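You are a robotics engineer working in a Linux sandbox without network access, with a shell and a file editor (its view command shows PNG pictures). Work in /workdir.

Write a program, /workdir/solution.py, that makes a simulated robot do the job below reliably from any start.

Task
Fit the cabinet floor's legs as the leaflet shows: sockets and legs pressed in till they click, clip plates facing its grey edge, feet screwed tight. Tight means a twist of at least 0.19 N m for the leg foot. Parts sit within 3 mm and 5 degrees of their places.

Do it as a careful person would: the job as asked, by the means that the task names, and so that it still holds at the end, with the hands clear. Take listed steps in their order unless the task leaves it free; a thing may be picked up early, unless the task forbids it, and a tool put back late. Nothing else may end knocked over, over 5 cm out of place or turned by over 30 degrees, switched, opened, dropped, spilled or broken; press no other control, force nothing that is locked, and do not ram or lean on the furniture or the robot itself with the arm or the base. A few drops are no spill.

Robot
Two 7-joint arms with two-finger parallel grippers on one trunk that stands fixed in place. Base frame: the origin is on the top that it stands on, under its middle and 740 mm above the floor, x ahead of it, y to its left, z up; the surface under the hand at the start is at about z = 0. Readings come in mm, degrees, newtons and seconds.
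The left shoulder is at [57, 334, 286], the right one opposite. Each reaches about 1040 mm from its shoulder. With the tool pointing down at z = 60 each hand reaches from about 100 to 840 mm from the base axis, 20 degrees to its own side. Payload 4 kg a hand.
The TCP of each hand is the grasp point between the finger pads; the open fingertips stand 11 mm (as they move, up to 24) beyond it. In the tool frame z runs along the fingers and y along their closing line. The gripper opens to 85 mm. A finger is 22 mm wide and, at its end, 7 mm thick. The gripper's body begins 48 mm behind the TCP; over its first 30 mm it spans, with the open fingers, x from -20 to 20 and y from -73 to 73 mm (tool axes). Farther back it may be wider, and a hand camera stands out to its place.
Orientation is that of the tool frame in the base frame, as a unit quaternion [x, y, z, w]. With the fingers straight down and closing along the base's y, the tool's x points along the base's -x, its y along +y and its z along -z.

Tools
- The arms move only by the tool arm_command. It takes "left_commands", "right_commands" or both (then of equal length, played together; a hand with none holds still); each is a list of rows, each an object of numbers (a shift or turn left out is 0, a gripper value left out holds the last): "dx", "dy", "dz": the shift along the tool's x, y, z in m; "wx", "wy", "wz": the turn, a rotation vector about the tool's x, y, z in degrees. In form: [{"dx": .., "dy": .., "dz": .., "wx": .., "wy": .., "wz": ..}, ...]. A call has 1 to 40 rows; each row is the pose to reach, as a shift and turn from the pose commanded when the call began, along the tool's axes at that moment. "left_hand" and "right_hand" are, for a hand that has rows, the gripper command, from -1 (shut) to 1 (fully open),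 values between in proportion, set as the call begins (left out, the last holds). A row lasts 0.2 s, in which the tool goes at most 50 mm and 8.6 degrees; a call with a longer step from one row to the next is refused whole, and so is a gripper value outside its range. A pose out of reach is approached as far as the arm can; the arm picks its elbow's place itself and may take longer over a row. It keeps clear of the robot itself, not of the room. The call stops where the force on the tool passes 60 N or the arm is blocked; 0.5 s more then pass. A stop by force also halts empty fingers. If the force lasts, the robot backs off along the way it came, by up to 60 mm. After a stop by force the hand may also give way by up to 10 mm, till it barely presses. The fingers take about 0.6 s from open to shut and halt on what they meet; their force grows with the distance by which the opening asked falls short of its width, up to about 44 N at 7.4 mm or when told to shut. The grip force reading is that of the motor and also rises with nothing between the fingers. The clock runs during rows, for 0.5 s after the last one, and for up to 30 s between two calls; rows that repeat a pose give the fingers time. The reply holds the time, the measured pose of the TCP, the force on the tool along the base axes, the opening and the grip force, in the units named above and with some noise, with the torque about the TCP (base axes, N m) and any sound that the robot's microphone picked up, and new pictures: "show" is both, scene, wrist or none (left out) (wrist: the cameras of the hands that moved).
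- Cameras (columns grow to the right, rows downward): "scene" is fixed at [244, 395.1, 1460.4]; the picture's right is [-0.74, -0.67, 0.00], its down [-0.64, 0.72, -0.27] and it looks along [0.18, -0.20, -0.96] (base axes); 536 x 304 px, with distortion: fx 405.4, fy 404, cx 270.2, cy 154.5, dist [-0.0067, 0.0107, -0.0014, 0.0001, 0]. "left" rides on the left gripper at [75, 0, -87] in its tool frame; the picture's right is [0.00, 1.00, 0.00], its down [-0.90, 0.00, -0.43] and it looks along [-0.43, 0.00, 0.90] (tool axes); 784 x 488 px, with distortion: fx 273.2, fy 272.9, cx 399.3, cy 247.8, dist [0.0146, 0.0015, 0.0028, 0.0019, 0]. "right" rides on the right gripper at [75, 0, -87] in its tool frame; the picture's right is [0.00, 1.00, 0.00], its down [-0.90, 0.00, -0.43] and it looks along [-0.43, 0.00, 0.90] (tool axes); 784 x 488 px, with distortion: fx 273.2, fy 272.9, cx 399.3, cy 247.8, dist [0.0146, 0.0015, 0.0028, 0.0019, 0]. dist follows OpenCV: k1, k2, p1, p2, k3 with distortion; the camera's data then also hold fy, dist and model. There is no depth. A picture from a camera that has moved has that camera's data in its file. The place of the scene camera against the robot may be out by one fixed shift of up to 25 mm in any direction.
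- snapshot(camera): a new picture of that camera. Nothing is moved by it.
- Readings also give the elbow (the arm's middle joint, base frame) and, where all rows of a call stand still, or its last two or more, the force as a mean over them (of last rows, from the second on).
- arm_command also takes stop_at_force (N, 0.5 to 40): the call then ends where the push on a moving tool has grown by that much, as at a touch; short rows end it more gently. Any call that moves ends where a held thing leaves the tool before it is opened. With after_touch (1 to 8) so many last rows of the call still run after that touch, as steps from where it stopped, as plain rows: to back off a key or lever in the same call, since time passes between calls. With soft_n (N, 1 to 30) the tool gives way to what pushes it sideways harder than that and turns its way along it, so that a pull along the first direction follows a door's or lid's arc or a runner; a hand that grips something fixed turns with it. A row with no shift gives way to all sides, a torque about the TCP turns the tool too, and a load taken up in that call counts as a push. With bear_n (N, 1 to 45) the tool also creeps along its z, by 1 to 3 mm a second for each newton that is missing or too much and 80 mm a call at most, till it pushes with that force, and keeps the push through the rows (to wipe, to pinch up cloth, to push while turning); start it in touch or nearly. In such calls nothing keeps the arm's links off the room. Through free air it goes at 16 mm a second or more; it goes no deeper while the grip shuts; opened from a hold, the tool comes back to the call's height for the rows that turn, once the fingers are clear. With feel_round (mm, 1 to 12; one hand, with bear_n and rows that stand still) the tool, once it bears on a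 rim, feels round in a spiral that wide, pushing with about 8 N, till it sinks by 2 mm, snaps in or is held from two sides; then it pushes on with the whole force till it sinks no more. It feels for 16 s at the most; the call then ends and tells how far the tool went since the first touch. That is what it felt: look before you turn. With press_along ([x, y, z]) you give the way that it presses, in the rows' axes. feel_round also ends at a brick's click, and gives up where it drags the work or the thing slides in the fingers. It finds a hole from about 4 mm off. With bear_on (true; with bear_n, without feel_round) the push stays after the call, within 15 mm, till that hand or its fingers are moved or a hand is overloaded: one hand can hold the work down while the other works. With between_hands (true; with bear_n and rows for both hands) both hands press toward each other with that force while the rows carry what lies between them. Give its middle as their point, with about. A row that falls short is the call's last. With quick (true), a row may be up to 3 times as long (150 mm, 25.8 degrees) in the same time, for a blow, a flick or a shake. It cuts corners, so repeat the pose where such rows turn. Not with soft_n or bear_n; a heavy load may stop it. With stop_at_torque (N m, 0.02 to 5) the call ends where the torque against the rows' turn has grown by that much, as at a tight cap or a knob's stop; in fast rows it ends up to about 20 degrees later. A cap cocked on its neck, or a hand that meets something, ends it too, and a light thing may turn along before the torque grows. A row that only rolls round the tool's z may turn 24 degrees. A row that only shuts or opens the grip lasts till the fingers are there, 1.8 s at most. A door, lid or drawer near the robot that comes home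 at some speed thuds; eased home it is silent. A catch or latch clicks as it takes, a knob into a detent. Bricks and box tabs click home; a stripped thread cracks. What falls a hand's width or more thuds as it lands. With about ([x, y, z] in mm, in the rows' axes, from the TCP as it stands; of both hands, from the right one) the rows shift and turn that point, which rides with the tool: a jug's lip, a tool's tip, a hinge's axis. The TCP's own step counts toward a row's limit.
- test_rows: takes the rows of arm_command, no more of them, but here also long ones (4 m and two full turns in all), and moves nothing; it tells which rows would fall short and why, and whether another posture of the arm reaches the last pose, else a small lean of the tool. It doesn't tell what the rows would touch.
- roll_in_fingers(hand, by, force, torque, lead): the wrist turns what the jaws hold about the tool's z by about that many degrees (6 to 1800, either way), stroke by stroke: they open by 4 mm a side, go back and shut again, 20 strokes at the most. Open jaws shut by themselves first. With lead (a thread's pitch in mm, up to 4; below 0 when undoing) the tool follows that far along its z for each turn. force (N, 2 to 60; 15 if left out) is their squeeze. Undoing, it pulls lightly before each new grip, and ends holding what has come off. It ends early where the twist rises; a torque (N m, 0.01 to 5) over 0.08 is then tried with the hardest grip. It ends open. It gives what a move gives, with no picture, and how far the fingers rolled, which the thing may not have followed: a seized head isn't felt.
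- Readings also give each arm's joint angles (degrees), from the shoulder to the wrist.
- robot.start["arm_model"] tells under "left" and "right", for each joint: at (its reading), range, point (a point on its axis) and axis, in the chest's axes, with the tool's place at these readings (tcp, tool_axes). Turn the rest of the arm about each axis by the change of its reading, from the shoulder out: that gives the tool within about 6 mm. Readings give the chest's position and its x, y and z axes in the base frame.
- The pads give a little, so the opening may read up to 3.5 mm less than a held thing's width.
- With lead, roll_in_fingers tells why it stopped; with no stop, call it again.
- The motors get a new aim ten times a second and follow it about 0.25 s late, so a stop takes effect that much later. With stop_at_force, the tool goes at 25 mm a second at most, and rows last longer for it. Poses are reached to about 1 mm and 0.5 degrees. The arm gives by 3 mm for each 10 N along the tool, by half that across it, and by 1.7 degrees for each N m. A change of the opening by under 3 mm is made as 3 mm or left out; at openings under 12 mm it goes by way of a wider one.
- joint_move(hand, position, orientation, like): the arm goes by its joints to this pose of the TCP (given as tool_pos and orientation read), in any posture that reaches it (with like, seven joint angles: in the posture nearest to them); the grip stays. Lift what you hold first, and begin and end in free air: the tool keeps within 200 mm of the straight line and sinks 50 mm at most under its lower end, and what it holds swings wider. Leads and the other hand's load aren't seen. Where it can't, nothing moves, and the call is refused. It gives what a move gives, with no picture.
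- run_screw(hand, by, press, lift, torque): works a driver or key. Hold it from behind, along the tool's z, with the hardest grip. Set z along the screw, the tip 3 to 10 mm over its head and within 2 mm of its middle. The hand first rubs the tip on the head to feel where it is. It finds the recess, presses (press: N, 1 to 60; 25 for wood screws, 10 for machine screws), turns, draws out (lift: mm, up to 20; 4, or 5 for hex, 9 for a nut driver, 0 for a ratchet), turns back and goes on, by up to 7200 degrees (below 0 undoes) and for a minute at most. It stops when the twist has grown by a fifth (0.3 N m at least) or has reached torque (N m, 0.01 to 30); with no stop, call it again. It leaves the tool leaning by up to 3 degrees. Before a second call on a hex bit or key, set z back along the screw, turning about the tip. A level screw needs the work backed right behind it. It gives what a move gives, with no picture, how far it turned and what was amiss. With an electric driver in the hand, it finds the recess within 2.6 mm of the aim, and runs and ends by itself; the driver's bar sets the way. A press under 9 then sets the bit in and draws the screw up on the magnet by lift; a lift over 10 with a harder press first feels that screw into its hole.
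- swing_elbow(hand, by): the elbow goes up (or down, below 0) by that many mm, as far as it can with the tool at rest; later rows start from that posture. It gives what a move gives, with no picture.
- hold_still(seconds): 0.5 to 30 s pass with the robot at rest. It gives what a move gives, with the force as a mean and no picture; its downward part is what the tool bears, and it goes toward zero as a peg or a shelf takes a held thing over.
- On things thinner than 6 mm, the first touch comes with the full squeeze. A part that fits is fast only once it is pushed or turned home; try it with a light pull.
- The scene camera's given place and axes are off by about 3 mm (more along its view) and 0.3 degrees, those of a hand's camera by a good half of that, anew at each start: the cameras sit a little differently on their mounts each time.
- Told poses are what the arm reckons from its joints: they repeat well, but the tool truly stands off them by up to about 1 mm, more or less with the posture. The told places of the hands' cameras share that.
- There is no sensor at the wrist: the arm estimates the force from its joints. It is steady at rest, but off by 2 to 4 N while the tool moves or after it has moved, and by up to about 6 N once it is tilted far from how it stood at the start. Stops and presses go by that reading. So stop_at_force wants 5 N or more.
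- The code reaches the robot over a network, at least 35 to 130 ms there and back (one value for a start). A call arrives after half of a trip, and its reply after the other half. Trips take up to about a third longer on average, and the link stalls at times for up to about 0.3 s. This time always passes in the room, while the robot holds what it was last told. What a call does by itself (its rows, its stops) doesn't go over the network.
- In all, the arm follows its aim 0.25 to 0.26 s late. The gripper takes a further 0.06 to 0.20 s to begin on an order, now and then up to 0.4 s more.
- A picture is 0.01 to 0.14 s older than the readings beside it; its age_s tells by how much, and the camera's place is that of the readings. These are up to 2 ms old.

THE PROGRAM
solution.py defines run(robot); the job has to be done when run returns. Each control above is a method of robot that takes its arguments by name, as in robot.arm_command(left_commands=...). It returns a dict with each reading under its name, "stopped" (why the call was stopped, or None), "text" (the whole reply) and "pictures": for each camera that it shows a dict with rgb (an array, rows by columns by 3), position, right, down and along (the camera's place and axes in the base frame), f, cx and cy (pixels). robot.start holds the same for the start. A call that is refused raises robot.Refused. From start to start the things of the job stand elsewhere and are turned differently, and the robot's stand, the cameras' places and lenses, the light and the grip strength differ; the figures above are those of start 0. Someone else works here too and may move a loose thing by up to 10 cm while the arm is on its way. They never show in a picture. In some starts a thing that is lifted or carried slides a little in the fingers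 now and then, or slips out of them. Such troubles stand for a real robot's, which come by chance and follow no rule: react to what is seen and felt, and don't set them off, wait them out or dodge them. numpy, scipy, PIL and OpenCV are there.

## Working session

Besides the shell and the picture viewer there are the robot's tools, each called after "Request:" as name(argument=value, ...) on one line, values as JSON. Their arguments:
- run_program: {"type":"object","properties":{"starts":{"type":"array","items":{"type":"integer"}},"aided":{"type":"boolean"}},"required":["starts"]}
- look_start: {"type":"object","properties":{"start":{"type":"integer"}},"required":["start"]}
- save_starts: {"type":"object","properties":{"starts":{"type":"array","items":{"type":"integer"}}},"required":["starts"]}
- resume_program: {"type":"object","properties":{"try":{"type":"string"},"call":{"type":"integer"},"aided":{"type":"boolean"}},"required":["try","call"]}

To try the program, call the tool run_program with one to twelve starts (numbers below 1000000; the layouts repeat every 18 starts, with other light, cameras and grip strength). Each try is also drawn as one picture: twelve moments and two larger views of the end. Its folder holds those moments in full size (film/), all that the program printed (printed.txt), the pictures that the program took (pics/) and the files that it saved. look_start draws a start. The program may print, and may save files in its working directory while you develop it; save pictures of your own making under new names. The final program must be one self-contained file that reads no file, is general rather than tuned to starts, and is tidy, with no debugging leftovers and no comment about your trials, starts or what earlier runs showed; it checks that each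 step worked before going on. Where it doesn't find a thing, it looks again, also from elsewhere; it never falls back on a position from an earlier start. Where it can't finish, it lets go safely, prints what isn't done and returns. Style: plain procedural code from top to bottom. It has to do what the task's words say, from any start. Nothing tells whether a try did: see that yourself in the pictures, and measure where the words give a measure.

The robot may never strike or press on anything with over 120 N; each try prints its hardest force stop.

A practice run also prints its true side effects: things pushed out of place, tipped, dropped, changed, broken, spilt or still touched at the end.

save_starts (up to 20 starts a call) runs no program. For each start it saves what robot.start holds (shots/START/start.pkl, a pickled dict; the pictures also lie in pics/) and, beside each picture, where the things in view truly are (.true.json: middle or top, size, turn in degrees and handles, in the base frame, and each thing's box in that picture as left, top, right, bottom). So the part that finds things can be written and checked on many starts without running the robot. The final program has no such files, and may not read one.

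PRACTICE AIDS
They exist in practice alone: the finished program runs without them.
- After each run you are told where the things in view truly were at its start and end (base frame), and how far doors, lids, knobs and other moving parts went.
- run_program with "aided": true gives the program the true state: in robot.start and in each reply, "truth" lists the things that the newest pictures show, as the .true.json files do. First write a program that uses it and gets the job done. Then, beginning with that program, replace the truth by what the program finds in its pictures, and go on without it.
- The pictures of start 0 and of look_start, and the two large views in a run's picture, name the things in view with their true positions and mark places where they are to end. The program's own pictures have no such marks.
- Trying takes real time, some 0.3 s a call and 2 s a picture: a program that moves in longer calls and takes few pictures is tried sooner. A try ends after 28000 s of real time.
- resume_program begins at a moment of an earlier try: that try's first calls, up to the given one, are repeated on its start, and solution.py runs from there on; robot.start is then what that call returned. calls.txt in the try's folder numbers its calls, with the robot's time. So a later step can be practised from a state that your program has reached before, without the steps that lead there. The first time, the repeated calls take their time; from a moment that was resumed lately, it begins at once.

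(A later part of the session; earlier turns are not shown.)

```bash
cd /workdir && ls && wc -l src/*.py && cat src/a_head.py src/b_geom.py
```

```text
dev
pics
runs
shots
solution.py
src
start0
tmp
   55 src/a_head.py
  112 src/b_geom.py
  127 src/c_room.py
  203 src/d_move.py
  349 src/e_see.py
  143 src/f_look.py
  411 src/g_task.py
 1400 total
"""Fit the cabinet floor's sockets, legs, toe kick clips and feet, in the leaflet's order.

Lengths are in mm, angles in degrees; a pose is a 4 x 4 matrix in the base frame.
A part's own frame has its origin in the middle of its lower face and z along its axis, as it
stands when fitted; a clip's x points to its plate. The board's x points to its grey edge.
"""
import cv2
import numpy as np
from scipy.spatial.transform import Rotation

HANDS = ("left", "right")
UP = np.array([0.0, 0.0, 1.0])

# The parts as stacks of cylinders: radius, lower end, upper end.
SHAPES = {
    "socket": [(16.8, 0.0, 9.3), (28.0, 9.3, 12.8), (21.0, 12.8, 36.5)],
    "leg": [(16.0, 0.0, 58.0), (13.8, 58.0, 79.5), (12.8, 79.5, 84.5)],
    "clip": [(21.0, 0.0, 18.0)],
    "foot": [(19.8, 0.0, 32.0), (27.0, 32.0, 40.6)],
}
BORES = {"socket": 17.5, "clip": 16.6}
CLIP_LENGTH, PLATE_FACE, PLATE_THICKNESS, PLATE_WIDTH, NECK_WIDTH = 57.0, 36.0, 4.0, 40.0, 12.0
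BOARD_TOP, GREY_EDGE, HOLE_RADIUS = 20.0, 6.0, 17.7
BOARD_X, BOARD_Y = (-108.0, 120.0), (-185.0, 185.0)
HOLES = np.array([[65.0, -135.0], [65.0, 135.0], [-65.0, -135.0], [-65.0, 135.0]])
LEAFLET_WIDTH, LEAFLET_RISE, LEAFLET_RUN, LEAFLET_DEPTH = 420.0, 265.0, 135.0, 193.0

# The leaflet's steps: how many of each part, and to which holes they go.
PLACES = {"socket": (0, 1, 2, 3), "leg": (0, 1, 2, 3), "clip": (0, 1), "foot": (0, 1, 2, 3)}
# Height of a part's lower face: as it meets what takes it, loosely in, and home.
HEIGHTS = {"socket": (20.0, 12.0, 11.0), "leg": (47.5, 26.0, 25.0), "clip": (109.5, 80.0, 47.0), "foot": (109.5, 92.0, 83.0)}
# A grip: the width held, the height that the fingertips keep, and how far they reach past the part's axis.
GRIPS = {"socket": (41.0, 17.0, 12.0), "leg": (32.0, 28.0, 6.5), "clip": (42.0, 4.0, 12.0), "foot": (53.0, 24.0, 12.0)}
UPSIDE_DOWN_GRIPS = {"socket": (55.0, 12.0, 12.0), "leg": (32.0, 28.0, 6.5), "foot": (40.0, 16.0, 12.0)}
# The opening at which the fingertips stand on a part's top.
PRESS_GAPS = {"socket": 30.0, "leg": 0.0, "clip": 36.0}
PITCH, TWIST = 3.0, 0.35

# How a part may lie, as the tilt of its axis; the first is the usual one.
TILTS = {"socket": (0, 106, 180), "leg": (90, 0, 180), "clip": (0,), "foot": (0, 78, 180)}

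# Colours are logarithms, taken against the table's: lightness, blue over yellow, red over green.
COLOUR_AXES = np.float32([[1 / 3, -0.5, 1], [1 / 3, -0.5, -1], [1 / 3, 1, 0]])
BOARD_TINT = np.array([0.3, -0.18, 0.1])
LIGHTNESS = {"socket": (-9.0, -1.3, -0.4), "leg": (-0.7, 0.05, 0.7), "clip": (-0.25, 0.3, 9.0),
             "foot": (-1.9, -0.65, 0.1)}

# The robot as spheres: x, y, z, radius.
HAND_BODY = np.array([
    [0, -20, -72, 24], [0, 20, -72, 24], [0, 0, -112, 40], [0, 0, -145, 40], [0, 0, -185, 40],
    [0, 0, -225, 41], [0, 0, -265, 44], [83, -9, -99, 21], [83, 9, -99, 21], [55, 0, -117, 16],
    [-41, 0, -94, 22], [-41, 0, -110, 22], [62, -27, -152, 22], [62, 27, -152, 22],
    [66, 0, -152, 22]], float)
MAST = np.array([[0, 0, 15, 58], [0, 0, 55, 52], [42, 0, 92, 30], [-60, 0, 95, 40], [-110, 0, 100, 40]]
                + [[-10 - 0.23 * s, 0, 105 + s, 30] for s in range(0, 900, 30)], float)


# ---------------------------------------------------------------- poses

def turn(axis, angle):
    """Poses turned about axis 0, 1 or 2; the angle may be an array."""
    a = np.radians(angle)
    pose = np.tile(np.eye(4), np.shape(a) + (1, 1))
    i, j = (axis + 1) % 3, (axis + 2) % 3
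    pose[..., i, i] = pose[..., j, j] = np.cos(a)
    pose[..., j, i] = np.sin(a)
    pose[..., i, j] = -np.sin(a)
    return pose


def shift(x=0.0, y=0.0, z=0.0):
    pose = np.eye(4)
    pose[:3, 3] = x, y, z
    return pose


def nudge(values):
    """The pose of a shift and a rotation vector."""
    pose = shift(*values[:3])
    pose[:3, :3] = Rotation.from_rotvec(values[3:], degrees=True).as_matrix()
    return pose


def carry(pose, points):
    """Points of a frame, given in the frame outside it; poses may be stacked."""
    return np.asarray(points, float) @ np.swapaxes(pose[..., :3, :3], -1, -2) + (
        pose[..., :3, 3] if np.ndim(points) == 1 else pose[..., None, :3, 3])


def wrap(angle):
    return (angle + 180.0) % 360.0 - 180.0


def heading(vector):
    return np.degrees(np.arctan2(vector[..., 1], vector[..., 0]))


def length(vectors):
    return np.linalg.norm(vectors, axis=-1)


def grid(xs, ys, z):
    return np.stack(np.meshgrid(xs, ys, [z], indexing="ij"), axis=-1)[:, :, 0].astype(float)


def middle(part):
    return carry(part["pose"], [0, 0, SHAPES[part["kind"]][-1][2] / 2])


def resting(kind, tilt):
    """A part's pose as it rests on a level face, with its middle over the origin."""
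    pose = turn(1, tilt) @ shift(0, 0, -SHAPES[kind][-1][2] / 2)
    lowest = min(carry(pose, [r, 0, z])[2] for r, low, high in SHAPES[kind] for z in (low, high))
    return shift(0, 0, -lowest) @ pose


# ---------------------------------------------------------------- the arms' kinematics

def arm_geometry(start, hand):
    """The arm stretched straight up: its links, the senses of its joints and their ranges."""
    model = start["arm_model"][hand]
    pose, points, axes = shift(*start["chest position"]), [], []
    for angle, point, axis in zip(model["at"], model["point"], model["axis"]):
        points.append(carry(pose, point))
        axes.append(pose[:3, :3] @ axis)
        pose = pose @ nudge(np.r_[point, -angle * np.array(axis) / length(axis)]) @ shift(*-np.array(point))
    points = np.array(points + [carry(pose, model["tcp"])])
    return {"points": points, "sense": np.sign(np.sum(axes, axis=1)), "range": np.array(model["range"], float)}


def arm_frames(arm, joints):
    """For rows of joint angles: the tool's poses and the places of the seven joints."""
    joints = np.atleast_2d(joints) * arm["sense"]
    pose, places = np.tile(shift(*arm["points"][0]), (len(joints), 1, 1)), []
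    for i, link in enumerate(np.diff(arm["points"], axis=0)):
        places.append(pose[:, :3, 3])
        pose = pose @ turn(1 if i % 2 else 2, joints[:, i]) @ shift(*link)
    return pose @ turn(2, 180.0), np.stack(places, axis=1)


def arm_joints(arm, poses, swivel, flip):
    """Joint angles for tool poses, given the third joint and the wrist's side; NaN out of reach."""
    p = arm["points"]
    upper, fore, hand = p[3, 2] - p[1, 2], p[5, 2] - p[3, 2], p[7, 2] - p[5, 2]
    inner, outer = p[2, 1] - p[0, 1], p[6, 1] - p[2, 1]
    d = poses[:, :3, 3] - hand * poses[:, :3, 2] - [p[0, 0], p[0, 1], p[1, 2]]
    a3 = np.radians(swivel) + np.zeros(len(poses))
    s3, c3 = np.sin(a3), np.cos(a3)
    rest = (d ** 2).sum(1) - upper ** 2 - fore ** 2 - inner ** 2 - outer ** 2 - 2 * inner * outer * c3
    with np.errstate(invalid="ignore"):
        a4 = np.arctan2(inner * s3, upper) + np.arccos(rest / (2 * fore * np.hypot(upper, inner * s3)))
        out = fore * np.sin(a4)
        wx, wy, wz = out * c3 - outer * s3, out * s3 + outer * c3 + inner, upper + fore * np.cos(a4)
        a2 = np.arccos(d[:, 2] / np.hypot(wx, wz)) - np.arctan2(wx, wz)
    a1 = np.arctan2(d[:, 1], d[:, 0]) - np.arctan2(wy, wx * np.cos(a2) + wz * np.sin(a2))
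    a = np.degrees([a1, a2, a3, a4])
    forearm = turn(2, a[0]) @ turn(1, a[1]) @ turn(2, a[2]) @ turn(1, a[3])
    m = np.swapaxes(forearm, 1, 2) @ poses @ turn(2, 180.0)
    wrist = np.degrees([np.arctan2(flip * m[:, 1, 2], flip * m[:, 0, 2]), flip * np.arccos(np.clip(m[:, 2, 2], -1, 1)),
                        np.arctan2(flip * m[:, 2, 1], -flip * m[:, 2, 0])])
    return wrap(np.vstack([a, wrist]).T * arm["sense"])


def joint_room(arm, joints):
    """How far the nearest joint is from the end of its range (negative out of reach)."""
    room = np.minimum(joints - arm["range"][:, 0], arm["range"][:, 1] - joints).min(-1)
    return np.nan_to_num(room, nan=-1.0)
```

```bash
cd /workdir && cat src/c_room.py
```

```text
# ---------------------------------------------------------------- room to move

def finger_tip(gap):
    """How far the fingertips stand beyond the TCP at this opening."""
    return np.sqrt(57.5 ** 2 - (gap / 2 - 5.7) ** 2) - 33.0


def hand_spheres(gap):
    """The hand in the tool's frame."""
    side, tip = gap / 2, finger_tip(gap)
    finger = [(7.3, 3.7, 3.7, 3.7), (0, 3.7, 3.7, 3.7), (4.5, 7.2, 13, 7.2), (4.5, 7.2, 24, 7.2), (5, 8, 35, 8),
              (7, 18, 47, 8), (7, 27, 52, 7), (12, 7, 46, 8)]
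    spheres = [(x, side + y, tip - back, r) for x, y, back, r in finger]
    for share in (0.3, 0.6, 0.95):
        spheres.append((5, side + 27 + share * (36 - side), tip - 52 - share * (46 - 0.25 * (85 - gap) + tip - 11), 9))
        spheres.append((12, side + 7 + share * (6 - side), tip - 46 - share * (tip + 31), 8))
    mirrors = [(x, y, 1, 1) for x in (-1, 1) for y in (-1, 1)]
    return np.vstack([(np.array(spheres)[:, None] * mirrors).reshape(-1, 4), HAND_BODY])


def arm_spheres(places):
    """Upper arm and forearm, from the shoulder to the wrist, for rows of joint places."""
    share = np.linspace(0, 1, 7)[None, :, None]
    upper = places[:, 1:2] + share * (places[:, 3:4] - places[:, 1:2])
    fore = places[:, 3:4] + share[:, 1:] * (places[:, 5:6] - places[:, 3:4])
    radii = np.array([64, 60, 52, 50, 52, 60, 64, 58, 50, 46, 46, 50, 54.0])
    return np.concatenate([upper, fore], axis=1), radii


def column_spheres(arm):
    return np.array([[*arm["points"][0, :2], z, 52.0 + z / 40] for z in range(15, 260, 30)])


def robot_spheres(cell, hand, joints):
    """An arm with its column and its hand, at these joint angles."""
    arm = cell["arms"][hand]
    tool, places = arm_frames(arm, joints)
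    centres, radii = arm_spheres(places)
    own = hand_spheres(cell["now"][hand + "_finger_gap"])
    return np.vstack([column_spheres(arm), np.c_[centres[0], radii], np.c_[carry(tool[0], own[:, :3]), own[:, 3]]])


def cylinders(kind):
    """A part's bulk: x, y, radius, lower and upper end of each cylinder."""
    pieces = [(0.0, 0.0) + piece for piece in SHAPES[kind]]
    if kind == "clip":
        ends = SHAPES[kind][0][1:]
        pieces += [(x, 0.0, NECK_WIDTH / 2) + ends for x in (23.0, 29.5)]
        pieces += [(PLATE_FACE - PLATE_THICKNESS / 2, y, 2.1) + ends for y in np.linspace(-18, 18, 11)]
    return np.array(pieces)


def part_spheres(kind):
    """A part in its own frame, as rings of small spheres round its cylinders' ends and middles."""
    rings = [(x + (r - 4) * np.cos(a), y + (r - 4) * np.sin(a), z, 4.0) for x, y, r, low, high in cylinders(kind)
             for z in np.unique(np.clip(np.linspace(low + 4, high - 4, 1 + int((high - low) / 14)), 4, None))
             for a in (np.arange(8) * np.pi / 4 if r > 6 else [0.0])]
    return np.array(rings)


def outside(*excess):
    """Distance from a box or a cylinder, given how far a point is beyond each of its sides."""
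    excess = np.array(excess)
    return np.sqrt((np.maximum(excess, 0) ** 2).sum(0)) + np.minimum(excess.max(0), 0)


def part_distance(part, points):
    p = carry(np.linalg.inv(part["pose"]), points)
    return np.min([outside(np.hypot(p[..., 0] - x, p[..., 1] - y) - r, np.maximum(low - p[..., 2], p[..., 2] - high))
                   for x, y, r, low, high in cylinders(part["kind"])], axis=0)


def board_distance(cell, points):
    p = carry(np.linalg.inv(cell["board"]), points)
    return outside(np.maximum(BOARD_X[0] - p[..., 0], p[..., 0] - BOARD_X[1]), np.abs(p[..., 1]) - BOARD_Y[1],
                   p[..., 2] - BOARD_TOP)


def leaflet_distance(cell, points):
    """The leaflet stands as a wedge; its frame lies in the middle of its lower edge, x to the front."""
    p = carry(np.linalg.inv(cell["leaflet"]), points)
    face = (p[..., 0] * LEAFLET_RISE + p[..., 2] * LEAFLET_RUN) / np.hypot(LEAFLET_RISE, LEAFLET_RUN)
    section = np.max([face, p[..., 2] - LEAFLET_RISE, -LEAFLET_DEPTH - p[..., 0]], axis=0)
    return outside(section, np.abs(p[..., 1]) - LEAFLET_WIDTH / 2)


def wall_distance(cell, points):
    """Behind the board, only what the leaflet and the robot itself take up is known to be free."""
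    to_board = np.linalg.inv(cell["board"])
    taken = [carry(to_board, arm["points"][0])[0] - 100 for arm in cell["arms"].values()]
    taken.append(carry(to_board @ cell["leaflet"], [-LEAFLET_DEPTH - 20, 0, 0])[0])
    return carry(to_board, points)[..., 0] - min(taken)


def sphere_distance(spheres, points):
    squares = (points ** 2).sum(-1)[..., None] - 2 * points @ spheres[:, :3].T + (spheres[:, :3] ** 2).sum(-1)
    return (np.sqrt(np.maximum(squares, 0)) - spheres[:, 3]).min(-1)


def clearance(cell, hand, joints, spheres, skip=(), floor=0.0):
    """For rows of joint angles, the least room round the arm and the spheres that ride with its tool.

    The other arm is taken to be at its rest. What is known less well counts as nearer, the table and
    the board as farther. Till the leaflet is found, all up to its height counts as taken.
    """
    arm, other = cell["arms"][hand], HANDS[hand == "left"]
    tool, places = arm_frames(arm, joints)
    links, link_radii = arm_spheres(places)
    riding, radii = carry(tool, spheres[:, :3]), spheres[:, 3]
    points, sizes = np.concatenate([links[:, 2:], riding], axis=1), np.r_[link_radii[2:], radii]
    fixed = np.vstack([MAST, robot_spheres(cell, other, cell["rest"][other])])
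    room = np.minimum(sphere_distance(fixed, points) - 10 - sizes, 4 * (points[..., 2] - floor - sizes))
    if cell["leaflet"] is None:
        room = np.minimum(room, points[..., 2] - LEAFLET_RISE - sizes)
    else:
        room = np.min([room, leaflet_distance(cell, points) - 8 - sizes, wall_distance(cell, points) - sizes,
                       4 * (board_distance(cell, points) - sizes)], axis=0)
    low, sizes = points[..., 2] - sizes < 190, np.broadcast_to(sizes, room.shape)
    for part in cell["parts"]:
        near = low & (length(points[..., :2] - part["pose"][:2, 3]) < sizes + 130)
        if near.any() and not any(part is skipped for skipped in skip):
            room[near] = np.minimum(room[near], part_distance(part, points[near]) - sizes[near])
    own = np.minimum(sphere_distance(column_spheres(arm), riding),
                     (length(riding[:, :, None] - links[:, None, :5]) - link_radii[:5]).min(-1)) - 10
    return np.minimum(room.min(1), (own - radii).min(1))
```

```bash
cd /workdir && cat src/d_move.py
```

```text
# ---------------------------------------------------------------- moving

def send(cell, control, **arguments):
    """Call the robot, and keep its readings and what it heard."""
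    reply = getattr(cell["robot"], control)(**arguments)
    cell["now"].update(reply)
    if reply.get("heard"):
        cell["heard"] += " " + str(reply["heard"])
    return reply


def joints_now(cell, hand):
    return np.array(cell["now"][hand + "_joint angles"], float)


def tool_now(cell, hand):
    pose = shift(*cell["now"][hand + "_tool_pos"])
    pose[:3, :3] = Rotation.from_quat(cell["now"][hand + "_orientation"]).as_matrix()
    return pose


def rows_for(change, step, rest):
    """Rows that make this change of pose in steps of that many mm, then rest."""
    way = np.r_[change[:3, 3] / 1000, Rotation.from_matrix(change[:3, :3]).as_rotvec(degrees=True)]
    count = int(np.clip(np.ceil(max(1000 * length(way[:3]) / step, length(way[3:]) / 8)), 1, 40 - rest))
    return [dict(zip(("dx", "dy", "dz", "wx", "wy", "wz"), (way * min(k / count, 1)).tolist()))
            for k in range(1, count + rest + 1)]


def go_straight(cell, hand, goal, step=30.0, rest=0, **options):
    """Move the tool along a line; tells whether it got there without a stop."""
    rows = rows_for(np.linalg.inv(cell["aim"][hand]) @ goal, step, rest)
    reply = send(cell, "arm_command", **{hand + "_commands": rows}, **options)
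    cell["aim"][hand] = tool_now(cell, hand) if reply["stopped"] else goal
    return not reply["stopped"]


def go_exactly(cell, hand, goal, step=30.0):
    """Move the tool along a line in free air, and trim it by its readings."""
    arrived = go_straight(cell, hand, goal, step, rest=1)
    for _ in range(2):
        miss = np.linalg.inv(tool_now(cell, hand)) @ goal
        if not arrived or length(miss[:3, 3]) < 0.7:
            break
        arrived = go_straight(cell, hand, cell["aim"][hand] @ shift(*miss[:3, 3]), rest=1)
    return arrived


def go_up(cell, hand, by, step=30.0, **options):
    return go_straight(cell, hand, shift(0, 0, by) @ cell["aim"][hand], step, **options)


def push_now(cell, hand):
    return cell["now"][hand + "_ft_force"][2]


def set_gap(cell, hand, gap):
    value = float(np.clip(gap / 42.6 - 1, -1, 1))
    send(cell, "arm_command", **{hand + "_commands": [{}], hand + "_hand": value})
    return cell["now"][hand + "_finger_gap"]


def load_spheres(cell, hand):
    """The hand as it is now, with what it holds."""
    spheres, part = hand_spheres(cell["now"][hand + "_finger_gap"]), cell["held"][hand]
    if part is None:
        return spheres
    own = part_spheres(part["kind"])
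    return np.vstack([spheres, np.c_[carry(part["in_hand"], own[:, :3]), own[:, 3]]])


def travel_cost(start, ends):
    return length((ends - start) * [1.5, 1.5, 1.0, 1.0, 0.6, 0.6, 0.3])


def find_way(cell, hand, goal):
    """Corners of a free way in joint space from where the arm stands to the goal, or None.

    Two trees grow from the ends till they meet. Near the ends the way may be as tight as they are.
    """
    arm, start, spheres = cell["arms"][hand], joints_now(cell, hand), load_spheres(cell, hand)
    ends = np.array([start, goal])
    end_room = clearance(cell, hand, ends, spheres, floor=50.0)

    def advance(a, b):
        steps = np.linspace(a, b, 3 + int(travel_cost(a, b) / 3))
        allowed = (end_room - 3 + 0.3 * np.maximum(travel_cost(ends, steps[:, None]) - 6, 0)).min(1)
        for k in range(0, len(steps), 12):
            tight = clearance(cell, hand, steps[k:k + 12], spheres, floor=50.0) < np.minimum(allowed[k:k + 12], 25.0)
            if tight.any():
                return steps[max(k + np.argmax(tight) - 3, 0)]
        return b

    def grow(tree, target):
        branch = min(tree, key=lambda branch: travel_cost(branch[-1], target))
        tree.append(branch + [advance(branch[-1], target)])
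        return tree[-1]

    trees, random = ([[start]], [[goal]]), cell["random"]
    for count in range(600):
        target = start + random.uniform(0, 1) * (goal - start)
        target += random.normal(0, min(0.5 + count / 60, 2), 7) * [25, 25, 15, 25, 30, 30, 30]
        target = np.clip(target, arm["range"][:, 0] + 5, arm["range"][:, 1] - 5) if count else goal
        target[3] = max(target[3], min(start[3], 20))
        first = grow(trees[count % 2], target)
        second = grow(trees[1 - count % 2], first[-1])
        if second[-1] is first[-1]:
            way = (first + second[-2::-1])[::1 - 2 * (count % 2)]
            break
    else:
        return None
    for _ in range(3):
        fine = np.vstack([np.linspace(a, b, 4)[:-1] for a, b in zip(way, way[1:])] + [goal])
        way, k = [start], 0
        while k < len(fine) - 1:
            k = next((j for j in range(len(fine) - 1, k, -1) if np.array_equal(advance(fine[k], fine[j]), fine[j])), k + 1)
            way.append(fine[k])
    return way


def hops(arm, a, b):
    """Split a line in joint space so that the tool keeps near the chord of each piece."""
    tips = arm_frames(arm, np.linspace(a, b, 9))[0][:, :3, 3]
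    bulge, dip = length(tips - np.linspace(tips[0], tips[-1], 9)).max(), tips[[0, -1], 2].min() - tips[:, 2].min()
    if bulge < 90 and dip < 25 and np.abs(b - a).max() < 100:
        return [b]
    return hops(arm, a, (a + b) / 2) + hops(arm, (a + b) / 2, b)


def go_to(cell, hand, goal):
    """Take the arm to these joint angles by a free way, the other one resting; tells whether it got there."""
    other = HANDS[hand == "left"]
    if cell["busy"] == other and not go_to(cell, other, rest_posture(cell, other)):
        return False
    cell["busy"] = hand
    arm, way = cell["arms"][hand], find_way(cell, hand, goal)
    if way is None:
        return False
    for joints in [hop for a, b in zip(way, way[1:]) for hop in hops(arm, a, b)]:
        pose = arm_frames(arm, joints)[0][0]
        try:
            reply = send(cell, "joint_move", hand=hand, position=pose[:3, 3].tolist(), like=joints.tolist(),
                         orientation=Rotation.from_matrix(pose[:3, :3]).as_quat().tolist())
        except cell["robot"].Refused:
            return False
        cell["aim"][hand] = tool_now(cell, hand) if reply["stopped"] else pose
        if reply["stopped"] or length(tool_now(cell, hand)[:3, 3] - pose[:3, 3]) > 10:
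            return False
    return True


def postures(cell, hand, poses, swivels=(0, -30, 30, -65, 65)):
    """All postures for stacks of tool poses, each stack being passed along a line.

    Gives the stacks' numbers, the joint angles at their poses and how awkward each posture is.
    """
    arm, found = cell["arms"][hand], []
    for swivel in swivels:
        for flip in (1, -1):
            joints = arm_joints(arm, poses.reshape(-1, 4, 4), swivel, flip).reshape(poses.shape[:2] + (7,))
            room = joint_room(arm, joints).min(1)
            steady = np.abs(joints - joints[:, :1]).max((1, 2)) < 55
            good = np.flatnonzero((room > 5) & steady & (joints[..., 3].min(1) > 20))
            straight_wrist = np.maximum(25 - np.abs(joints[good, :, 5]).min(1), 0)
            found.append((good, joints[good], abs(swivel) + 3 * np.maximum(20 - room[good], 0) + 4 * straight_wrist))
    return [np.concatenate(column) for column in zip(*found)]


def best_posture(cell, hand, stacks, spheres, skip=()):
    """The easiest free posture for one of these stacks of tool poses: its cost, its stack, its first joints."""
    numbers, joints, costs = postures(cell, hand, stacks)
    costs = costs + 0.3 * travel_cost(joints_now(cell, hand), joints[:, 0]) + 25 * (cell["busy"] != hand)
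    costs += cell["random"].uniform(0, 1 + 20 * cell["setbacks"], len(costs))
    best, order = (np.inf, None, None), np.argsort(costs)
    for batch in np.split(order, np.arange(16, len(order), 16)):
        if len(batch) == 0 or costs[batch[0]] > best[0]:
            break
        room = clearance(cell, hand, joints[batch].reshape(-1, 7), spheres, skip).reshape(len(batch), -1).min(1)
        totals = np.where(room > 1, costs[batch] + 30 * np.maximum(11 - room, 0), np.inf)
        k = int(np.argmin(totals))
        if totals[k] < best[0]:
            best = (totals[k], stacks[numbers[batch[k]]], joints[batch[k], 0])
    return best


def rest_posture(cell, hand):
    """Where an arm waits; its hand may stay turned as it is."""
    if cell["leaflet"] is not None:
        cell["rest"][hand][6] = np.clip(joints_now(cell, hand)[6], -150, 150)
    return cell["rest"][hand]


def fold_away(cell, hand):
    """Find the arm a place to wait in, high over its own side and clear of the wall, and go there."""
    for bearing in (50, 25, 0, -15):
        rest = np.array([bearing if hand == "left" else -bearing, -5, 0, 95, 0, 90, 0]) * cell["arms"][hand]["sense"]
        turned = rest + np.arange(-150, 151, 50)[:, None] * np.eye(7)[6]
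        rest[6] = np.clip(joints_now(cell, hand)[6], -150, 150)
        if clearance(cell, hand, turned, hand_spheres(85)).min() > 15 and go_to(cell, hand, rest):
            cell["rest"][hand], cell["busy"] = rest, None
            return
```

```bash
cd /workdir && cat src/e_see.py
```

```text
# ---------------------------------------------------------------- pictures

def camera_of(shot):
    pose = np.eye(4)
    pose[:3] = np.column_stack([shot[key] for key in ("right", "down", "along", "position")])
    lens = np.array([[shot["f"], 0, shot["cx"]], [0, shot.get("fy", shot["f"]), shot["cy"]], [0, 0, 1]])
    return {"pose": pose, "lens": lens, "size": shot["rgb"].shape[1::-1]}


def develop(cell, name, shot):
    """A picture without distortion, its colours taken against the table's."""
    picture = camera_of(shot)
    picture["pose"] = picture["pose"] @ cell["mount"][name]
    picture["spheres"] = np.vstack([MAST] + [robot_spheres(cell, hand, joints_now(cell, hand)) for hand in HANDS])
    maps = cv2.initUndistortRectifyMap(picture["lens"], np.array(shot.get("dist", [0.0] * 5)), None,
                                       picture["lens"], picture["size"], cv2.CV_32FC1)
    rgb = cv2.remap(np.float32(shot["rgb"]), *maps, cv2.INTER_CUBIC, borderMode=cv2.BORDER_REPLICATE)
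    picture["light"] = np.maximum(cv2.GaussianBlur(rgb, (0, 0), 0.7), 0) + 8
    picture["colour"] = np.log(picture["light"]) @ COLOUR_AXES
    if cell["board"] is None:
        points = grid(np.arange(50, 650, 15), np.arange(-450, 550, 15), 0).reshape(-1, 3)
        tints = np.zeros((len(points), 1))
    else:
        points = carry(cell["board"], grid(np.arange(-270, 270, 15), np.arange(-570, 570, 15), 0).reshape(-1, 3))
        tints = (board_distance(cell, points) < 0)[:, None] * BOARD_TINT
    seen = in_view(cell, picture, points, 5.0)
    if seen.any():
        picture["colour"] -= np.median((colour_at(picture, project(picture, points)) - tints)[seen], axis=0)
    return picture


def take_picture(cell, name):
    return develop(cell, name, cell["robot"].snapshot(camera=name)["pictures"][name])


def project(camera, points, pose=None):
    p = carry(np.linalg.inv(camera["pose"] if pose is None else pose), points)
    return p[..., :2] / np.maximum(p[..., 2:], 1e-3) * np.diag(camera["lens"])[:2] + camera["lens"][:2, 2]


def colour_at(picture, pixels, layer="colour"):
    where = np.float32(np.clip(pixels, -1, 9999)).reshape(len(pixels), -1, 2)
    colours = cv2.remap(picture[layer], where, None, cv2.INTER_LINEAR, borderMode=cv2.BORDER_REPLICATE)
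    return colours.reshape(pixels.shape[:-1] + (3,))


def hides(part, eye, points, grow=0.0):
    """Which of these points a part hides from the eye."""
    to_part = np.linalg.inv(part["pose"])
    p = carry(to_part, points)
    d = carry(to_part, eye) - p
    flat, rise = d[..., :2], d[..., 2] + 1e-9
    hidden = np.zeros(p.shape[:-1], bool)
    for number, (x, y, r, low, high) in enumerate(cylinders(part["kind"])):
        a, b, start = (low - grow - p[..., 2]) / rise, (high + grow - p[..., 2]) / rise, p[..., :2] - (x, y)
        first, last = np.maximum(np.minimum(a, b), 0), np.minimum(np.maximum(a, b), 1)
        nearest = np.clip(-(start * flat).sum(-1) / ((flat ** 2).sum(-1) + 1e-9), first, last)
        hit = (first < last) & (length(start + nearest[..., None] * flat) < r + grow)
        if part["kind"] == "clip" and number == 0:
            hit &= np.maximum(*[length(start + share[..., None] * flat) for share in (first, last)]) > BORES["clip"] - grow
        hidden |= hit
    return hidden


def in_view(cell, camera, points, margin, parts=()):
    """Which points are in the camera's frame and not hidden by the robot, the leaflet or these parts."""
    pixels, eye = project(camera, points), camera["pose"][:3, 3]
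    seen = ((pixels > 4) & (pixels < np.array(camera["size"]) - 5)).all(-1)
    points, spheres = points[seen], camera["spheres"]
    spheres = spheres[length(spheres[:, :3] - eye) > spheres[:, 3] + 10]
    reach, centres = length(points - eye)[:, None], spheres[:, :3] - eye
    along = (points - eye) / reach @ centres.T
    nearest = np.clip(along, 0, reach)
    free = ((centres ** 2).sum(1) - 2 * nearest * along + nearest ** 2 > (spheres[:, 3] + margin) ** 2).all(1)
    if cell["leaflet"] is not None:
        shares = np.linspace(0, min(1.0, LEAFLET_RISE / eye[2]), 20)[:, None, None]
        free &= leaflet_distance(cell, points + shares * (eye - points)).min(0) > 8
    for part in parts:
        free &= ~hides(part, eye, points, margin)
    seen[seen] = free
    return seen


# ---------------------------------------------------------------- fitting edges

def rim(radius, z, x=0.0, y=0.0):
    """An edge is given as pairs of close points along it."""
    a = np.linspace(0, 2 * np.pi, int(2.2 * radius), endpoint=False)[:, None] + [0, 0.004]
    return np.stack([x + radius * np.cos(a), y + radius * np.sin(a), np.full_like(a, z)], axis=-1)


def line(a, b, step=3.0):
    a, b = np.array(a, float), np.array(b, float)
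    count = int(np.ceil(length(b - a) / step))
    return a + ((np.arange(count)[:, None] + [0.5, 0.55]) / count)[..., None] * (b - a)


def part_edges(part, eye):
    """The rims and the outline that a part shows to the eye."""
    kind, own_eye = part["kind"], carry(np.linalg.inv(part["pose"]), eye)
    top = SHAPES[kind][-1][2]
    edges = [rim(BORES[kind], top)] if kind in BORES else []
    for r, low, high in SHAPES[kind]:
        edges += [rim(r, low), rim(r, high)]
        half = np.degrees(np.arccos(r / max(length(own_eye[:2]), r)))
        for side in (half, -half) if half > 0 else ():
            edges.append(carry(turn(2, heading(own_eye) + side), line((r, 0, low), (r, 0, high))))
    if kind == "clip":
        back, wing, neck = PLATE_FACE - PLATE_THICKNESS, PLATE_WIDTH / 2, NECK_WIDTH / 2
        half = [(21.0, neck), (back, neck), (back, wing), (PLATE_FACE, wing)]
        corners = half + [(x, -y) for x, y in half[::-1]]
        edges += [line(a + (z,), b + (z,), 2.0) for a, b in zip(corners, corners[1:]) for z in (0, top)]
    edges = carry(part["pose"], np.concatenate(edges))
    return edges[~hides(part, eye, edges[:, 0], -0.6)]


def all_parts(cell):
    """The parts that lie about or are fitted, and those in the hands."""
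    held = [dict(part, pose=tool_now(cell, hand) @ part["in_hand"]) for hand, part in cell["held"].items() if part]
    return cell["parts"] + held


def shown(cell, picture, edges, hiding):
    return edges[in_view(cell, picture, edges[:, 0], 1.0, hiding)]


def board_edges(cell, picture):
    """What the picture shows of the board's top, its holes and the parts in them."""
    corners = [(x, y, BOARD_TOP) for x, y in ((BOARD_X[0], BOARD_Y[0]), (BOARD_X[0], BOARD_Y[1]),
                                              (BOARD_X[1] - GREY_EDGE, BOARD_Y[1]), (BOARD_X[1] - GREY_EDGE, BOARD_Y[0]))]
    own = [line(a, b, 11.0) for a, b in zip(corners, corners[1:] + corners[:1])]
    own += [rim(HOLE_RADIUS, BOARD_TOP, x, y) for x, y in HOLES]
    parts = all_parts(cell)
    edges = [shown(cell, picture, carry(cell["board"], np.concatenate(own)), parts)]
    for part in parts:
        if part["hole"] is not None:
            own = part_edges(part, picture["pose"][:3, 3])
            own = own[own[:, 0, 2] > BOARD_TOP + 1]
            edges.append(shown(cell, picture, own, [other for other in parts if other is not part]))
    return np.concatenate(edges)


def fit_edges(views, frame, spread, camera_spread=(0,) * 6):
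    """Move a model till its edges lie on those of the pictures; views are pairs of a picture and edges.

    The spreads tell how far it may be off along and about the frame's axes, and the camera along and about
    its own. Gives the model's motion, the camera's, and the share of the edges that was found.
    """
    spread = np.r_[spread, camera_spread].astype(float)
    scale = np.eye(12)[spread > 0] * spread
    views = [(picture, edges) for picture, edges in views if len(edges)]
    if sum(len(edges) for _, edges in views) < 15:
        return np.eye(4), np.eye(4), 0.0
    steps, values, random = np.arange(-26, 26.1, 0.5), np.zeros(len(scale)), np.random.default_rng(0)

    def motions(values):
        return frame @ nudge((values @ scale)[:6]) @ np.linalg.inv(frame), nudge((values @ scale)[6:])

    def pixels(values):
        model, mount = motions(values)
        return np.concatenate([project(picture, carry(model, edges), picture["pose"] @ mount) for picture, edges in views])

    for reach in (1.0, 0.3, 0.0):
        pairs = pixels(values)
        along = pairs[:, 1] - pairs[:, 0]
        normals = along[:, ::-1] * [1, -1] / np.maximum(length(along), 1e-9)[:, None]
        slopes = np.column_stack([((pixels(values + 0.01 * unit) - pairs)[:, 0] * normals).sum(1) / 0.01
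                                  for unit in np.eye(len(values))])
        across = np.split(pairs[:, :1] + steps[:, None] * normals[:, None], np.cumsum([len(e) for _, e in views])[:-1])
        light = np.concatenate([colour_at(picture, where, "light") for (picture, _), where in zip(views, across)])
        rise = (np.roll(light, 2, axis=1) - np.roll(light, -2, axis=1)) / cv2.dilate(light, np.ones((1, 13)))
        contrast = length(rise @ COLOUR_AXES * [1, 2.5, 2.5])
        contrast[:, :2] = contrast[:, -2:] = 0
        strength = contrast ** 2 / (contrast ** 2 + 0.12 ** 2)
        tries = random.normal(0, reach, (2000 if reach else 1, len(values)))
        tries[0] = 0
        columns = np.clip(np.rint((slopes @ tries.T - steps[0]) * 2).astype(int), 0, len(steps) - 1)
        merit = np.take_along_axis(strength, columns, axis=1).mean(0) - 0.004 * ((values + tries) ** 2).sum(1)
        change = tries[np.argmax(merit)]
        for _ in range(8):
            near = np.exp(-0.5 * ((steps - (slopes @ change)[:, None]) / 1.2) ** 2)
            pull = near * contrast ** 3 + 1e-12
            found, weight = pull @ steps / pull.sum(1), (near * strength).sum(1) / (near.sum(1) + 1e-9)
            change = np.linalg.solve(slopes.T * weight @ slopes + np.eye(len(values)), slopes.T * weight @ found - values)
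        values = values + change
    window = np.abs(steps - (slopes @ change)[:, None])
    on_edge, beside = (contrast * (window <= 1.0)).max(1), (contrast * (window <= 2.5)).max(1)
    return *motions(values), float(np.mean((on_edge > 0.07) & (on_edge > 0.9 * beside)))


def refit_part(cell, picture, part, frame, spread):
    """A part's pose as the picture shows it, and how well it shows it."""
    edges = part_edges(part, picture["pose"][:3, 3])
    others = [other for other in all_parts(cell) if length(middle(other) - middle(part)) > 30]
    motion, _, share = fit_edges([(picture, shown(cell, picture, edges, others))], frame, spread)
    return motion @ part["pose"], share


def move_board(cell, pose):
    """The fitted parts go with the board."""
    for part in cell["parts"]:
        if part["hole"] is not None:
            part["pose"] = pose @ np.linalg.inv(cell["board"]) @ part["pose"]
    cell["board"] = pose


def refit_board(cell, picture):
    motion, _, share = fit_edges([(picture, board_edges(cell, picture))], cell["board"], (3, 3, 0, 0, 0, 1))
    if share > 0.55:
        move_board(cell, motion @ cell["board"])
    return share > 0.55


# ---------------------------------------------------------------- finding things

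def chart(cell, picture, centre, half, step, z=0.0, parts=()):
    """A level plane as the picture shows it: its points, their colours, and which of them are in view."""
    span = step * np.arange(-(half // step), half // step + 1)
    points = grid(centre[0] + span, centre[1] + span, z)
    coarse = in_view(cell, picture, points[1::3, 1::3], 4.0, parts)
    seen = np.pad(coarse.repeat(3, 0).repeat(3, 1), (0, 2))[:len(span), :len(span)]
    return points, colour_at(picture, project(picture, points)), seen


def soft(excess):
    return np.clip(excess, -1, 1).astype(np.float32)


def match(evidence, inside, beside):
    """Where a shape fits best on a chart of evidence for and against it: its merit, row and column."""
    weights = inside / max(inside.sum(), 1) - beside / max(beside.sum(), 1)
    merits = cv2.matchTemplate(np.float32(evidence), np.float32(weights / 2), cv2.TM_CCORR)
    row, column = np.unravel_index(np.argmax(merits), merits.shape)
    return float(merits[row, column]), row + len(inside) // 2, column + len(inside) // 2


def find_board(cell, picture, near):
    """The board's pose from its wooden top, either way round; nothing if it does not show."""
    points, colours, seen = chart(cell, picture, near, 700, 4.0, BOARD_TOP)
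    wooden = soft((colours[..., 2] - colours[..., 1] - 0.14) / 0.05) * seen
    span, half = 4.0 * np.arange(-60, 61), np.array([BOARD_X[1] - GREY_EDGE - BOARD_X[0], 2 * BOARD_Y[1]]) / 2
    tries = []
    for yaw in np.arange(0, 180, 1.5):
        beyond = (np.abs(carry(turn(2, -yaw), grid(span, span, 0))[..., :2]) - half).max(-1)
        tries.append(match(wooden, beyond < 0, (beyond > 0) & (beyond < 20)) + (yaw,))
    merit, row, column, yaw = max(tries)
    return [shift(*points[row, column, :2]) @ turn(2, yaw + about) @ shift(-half[0] - BOARD_X[0])
            for about in (0, 180) if merit > 0.5]


def front_merit(cell, picture, pose):
    """How well the board fits this way round: its holes lie off its middle, and its front edge is grey."""
    trial = dict(cell, board=pose)
    _, _, share = fit_edges([(picture, board_edges(trial, picture))], pose, (3, 3, 0, 0, 0, 1))
    strip = carry(pose, grid(BOARD_X[1] + np.arange(-9, 4.0), np.arange(-170, 171, 5), BOARD_TOP))
    clear = in_view(cell, picture, strip, 4.0).all(0)
    blue = colour_at(picture, project(picture, strip))[:, clear, 1]
    return share + 2 * (np.median(blue, axis=1).max() if clear.sum() > 10 else 0.05)


def find_leaflet(cell, picture):
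    """The leaflet's pose from the white margin along its lower edge, behind the board."""
    points, colours, seen = chart(cell, picture, cell["board"][:3, 3], 750, 3.0)
    paper = soft((colours[..., 1] + 0.1 * colours[..., 0] - 0.055) / 0.03) * seen
    own, span, tries = carry(np.linalg.inv(cell["board"]), points), 3.0 * np.arange(-85, 86), []
    paper *= (own[..., 0] < BOARD_X[0]) & (own[..., 0] > BOARD_X[0] - 230)
    for yaw in heading(cell["board"][:, 0]) + np.arange(-24, 25, 1.5):
        x, y, _ = np.moveaxis(carry(turn(2, -yaw), grid(span, span, 0)), -1, 0)
        margin, beyond = (x < 0) & (x > -9), np.abs(y) - LEAFLET_WIDTH / 2
        table = (x > 0) & (x < 9) & (beyond < 0) | (np.abs(x) < 9) & (beyond > 0) & (beyond < 30)
        tries.append(match(paper, margin & (beyond < 0), table) + (yaw,))
    merit, row, column, yaw = max(tries)
    pose = shift(*points[row, column]) @ turn(2, yaw)
    corners = [(-LEAFLET_RUN * up, LEAFLET_WIDTH / 2 * side, LEAFLET_RISE * up)
               for up, side in ((0.6, -1), (0, -1), (0, 1), (0.6, 1))]
    edges = carry(pose, np.concatenate([line(a, b, 5.0) for a, b in zip(corners, corners[1:])]))
    motion, _, share = fit_edges([(picture, shown(cell, picture, edges, ()))], pose, (3, 8, 0, 0, 0, 1))
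    return motion @ pose if merit > 0.6 and share > 0.6 else None


def best_parts(cell, picture, points, colours, evidence, kinds):
    """The parts that may make the blob in the middle of a patch of the chart, each with its merit."""
    eye, seed, inner = picture["pose"][:3, 3], points[len(points) // 2, len(points) // 2], points[10:-10, 10:-10]
    floor = BOARD_TOP * (board_distance(cell, seed + (eye - seed) * 35 / eye[2] - 25 * UP) < 0)
    spot = seed + (eye - seed) * (floor + 18) / eye[2] - 18 * UP
    core = slice(len(points) // 2 - 8, len(points) // 2 + 9)
    lightness, tries = np.median(colours[core, core, 0][evidence[core, core] >= evidence[core, core].mean()]), []
    for kind in kinds:
        darkest, usual, lightest = LIGHTNESS[kind]
        if not darkest < lightness < lightest:
            continue
        own = np.minimum(evidence, soft(np.minimum(colours[..., 0] - darkest, lightest - colours[..., 0]) / 0.15))
        own[evidence == 0] = 0
        for tilt in TILTS[kind][:None if kind in cell["dropped"] else 1]:
            turned, rest = [], resting(kind, tilt)
            for yaw in np.arange(0, 360, 360 if tilt % 180 == 0 and kind != "clip" else 12):
                part = {"kind": kind, "pose": shift(*spot) @ turn(2, yaw) @ rest, "hole": None}
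                inside = hides(part, eye, inner)
                merit, row, column = match(own, inside, cv2.dilate(np.uint8(inside), np.ones((5, 5))) > inside)
                part["pose"] = shift(*(points[row, column] - seed) * (1 - (floor + 18) / eye[2])) @ part["pose"]
                part["merit"] = merit - 0.15 * (lightness - usual) ** 2 - 0.04 * (tilt != TILTS[kind][0])
                turned.append(part)
            best = int(np.argmax([part["merit"] for part in turned]))
            tries += [turned[best]] + [turned[best - len(turned) // 2]] * (len(turned) > 1)
    return tries


def blemish(picture, part):
    """A foot's sole is plain, unlike a socket seen from above: how far this part's is from that."""
    sole = carry(part["pose"], grid(np.arange(-15, 16, 3), np.arange(-15, 16, 3), SHAPES["foot"][-1][2]).reshape(-1, 3))
    if part["kind"] != "foot" or hides(part, picture["pose"][:3, 3], sole, -0.6).any():
        return 0.0
    return float(np.clip(5 * colour_at(picture, project(picture, sole))[:, 0].std() - 0.3, 0, 0.8))


def find_parts(cell, picture, near, half, kinds):
    """The loose parts of these kinds that the picture shows round a place."""
    fitted = [part for part in all_parts(cell) if part["hole"] is not None or "in_hand" in part]
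    points, colours, seen = chart(cell, picture, near, half + 110, 2.5, 0.0, fitted)
    eye, found = picture["pose"][:3, 3], []
    evidence = soft(np.maximum(colours[..., 1] + 0.1 * np.maximum(colours[..., 0], 0) - 0.075,
                               -0.2 * (colours[..., 0] + 0.85)) / 0.035)
    evidence *= seen
    surroundings = 1.4 * cv2.GaussianBlur(np.float32((evidence > -0.6) & seen), (0, 0), 22)
    wanted = np.pad(np.ones(np.array(seen.shape) - 84, bool), 42) & (length(points - eye) < 1.75 * eye[2])
    for _ in range(30):
        blobs = cv2.morphologyEx(np.float32(evidence > 0), cv2.MORPH_CLOSE, np.ones((11, 11)))
        heat = (cv2.GaussianBlur(blobs, (0, 0), 6) - surroundings) * wanted
        row, column = np.unravel_index(np.argmax(heat), heat.shape)
        if heat[row, column] < 0.1:
            break
        patch = np.s_[row - 42:row + 43, column - 42:column + 43]
        tries = best_parts(cell, picture, points[patch], colours[patch], evidence[patch], kinds)
        least = max([part["merit"] - 0.2 for part in tries] + [0.4])
        tries = [part for part in tries if part["merit"] > least]
        for part in tries:
            for spread in ((2.5, 2.5, 0, 0, 0, 5), (1, 1, 0, 0, 0, 2)):
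                spread = spread[:5] + (spread[5] * (part["kind"] == "clip" or abs(part["pose"][2, 2]) < 0.9),)
                part["pose"], share = refit_part(cell, picture, part, shift(*middle(part)), spread)
            part["merit"] += share - blemish(picture, part)
        best = max(tries, key=lambda part: part["merit"], default=None)
        if best is not None and best["merit"] > 1.0:
            best["range"] = length(middle(best) - eye)
            found.append(best)
            evidence[patch][hides(best, eye, points[patch], 4.0)] = 0
        wanted[row - 8:row + 9, column - 8:column + 9] = False
    return found
```

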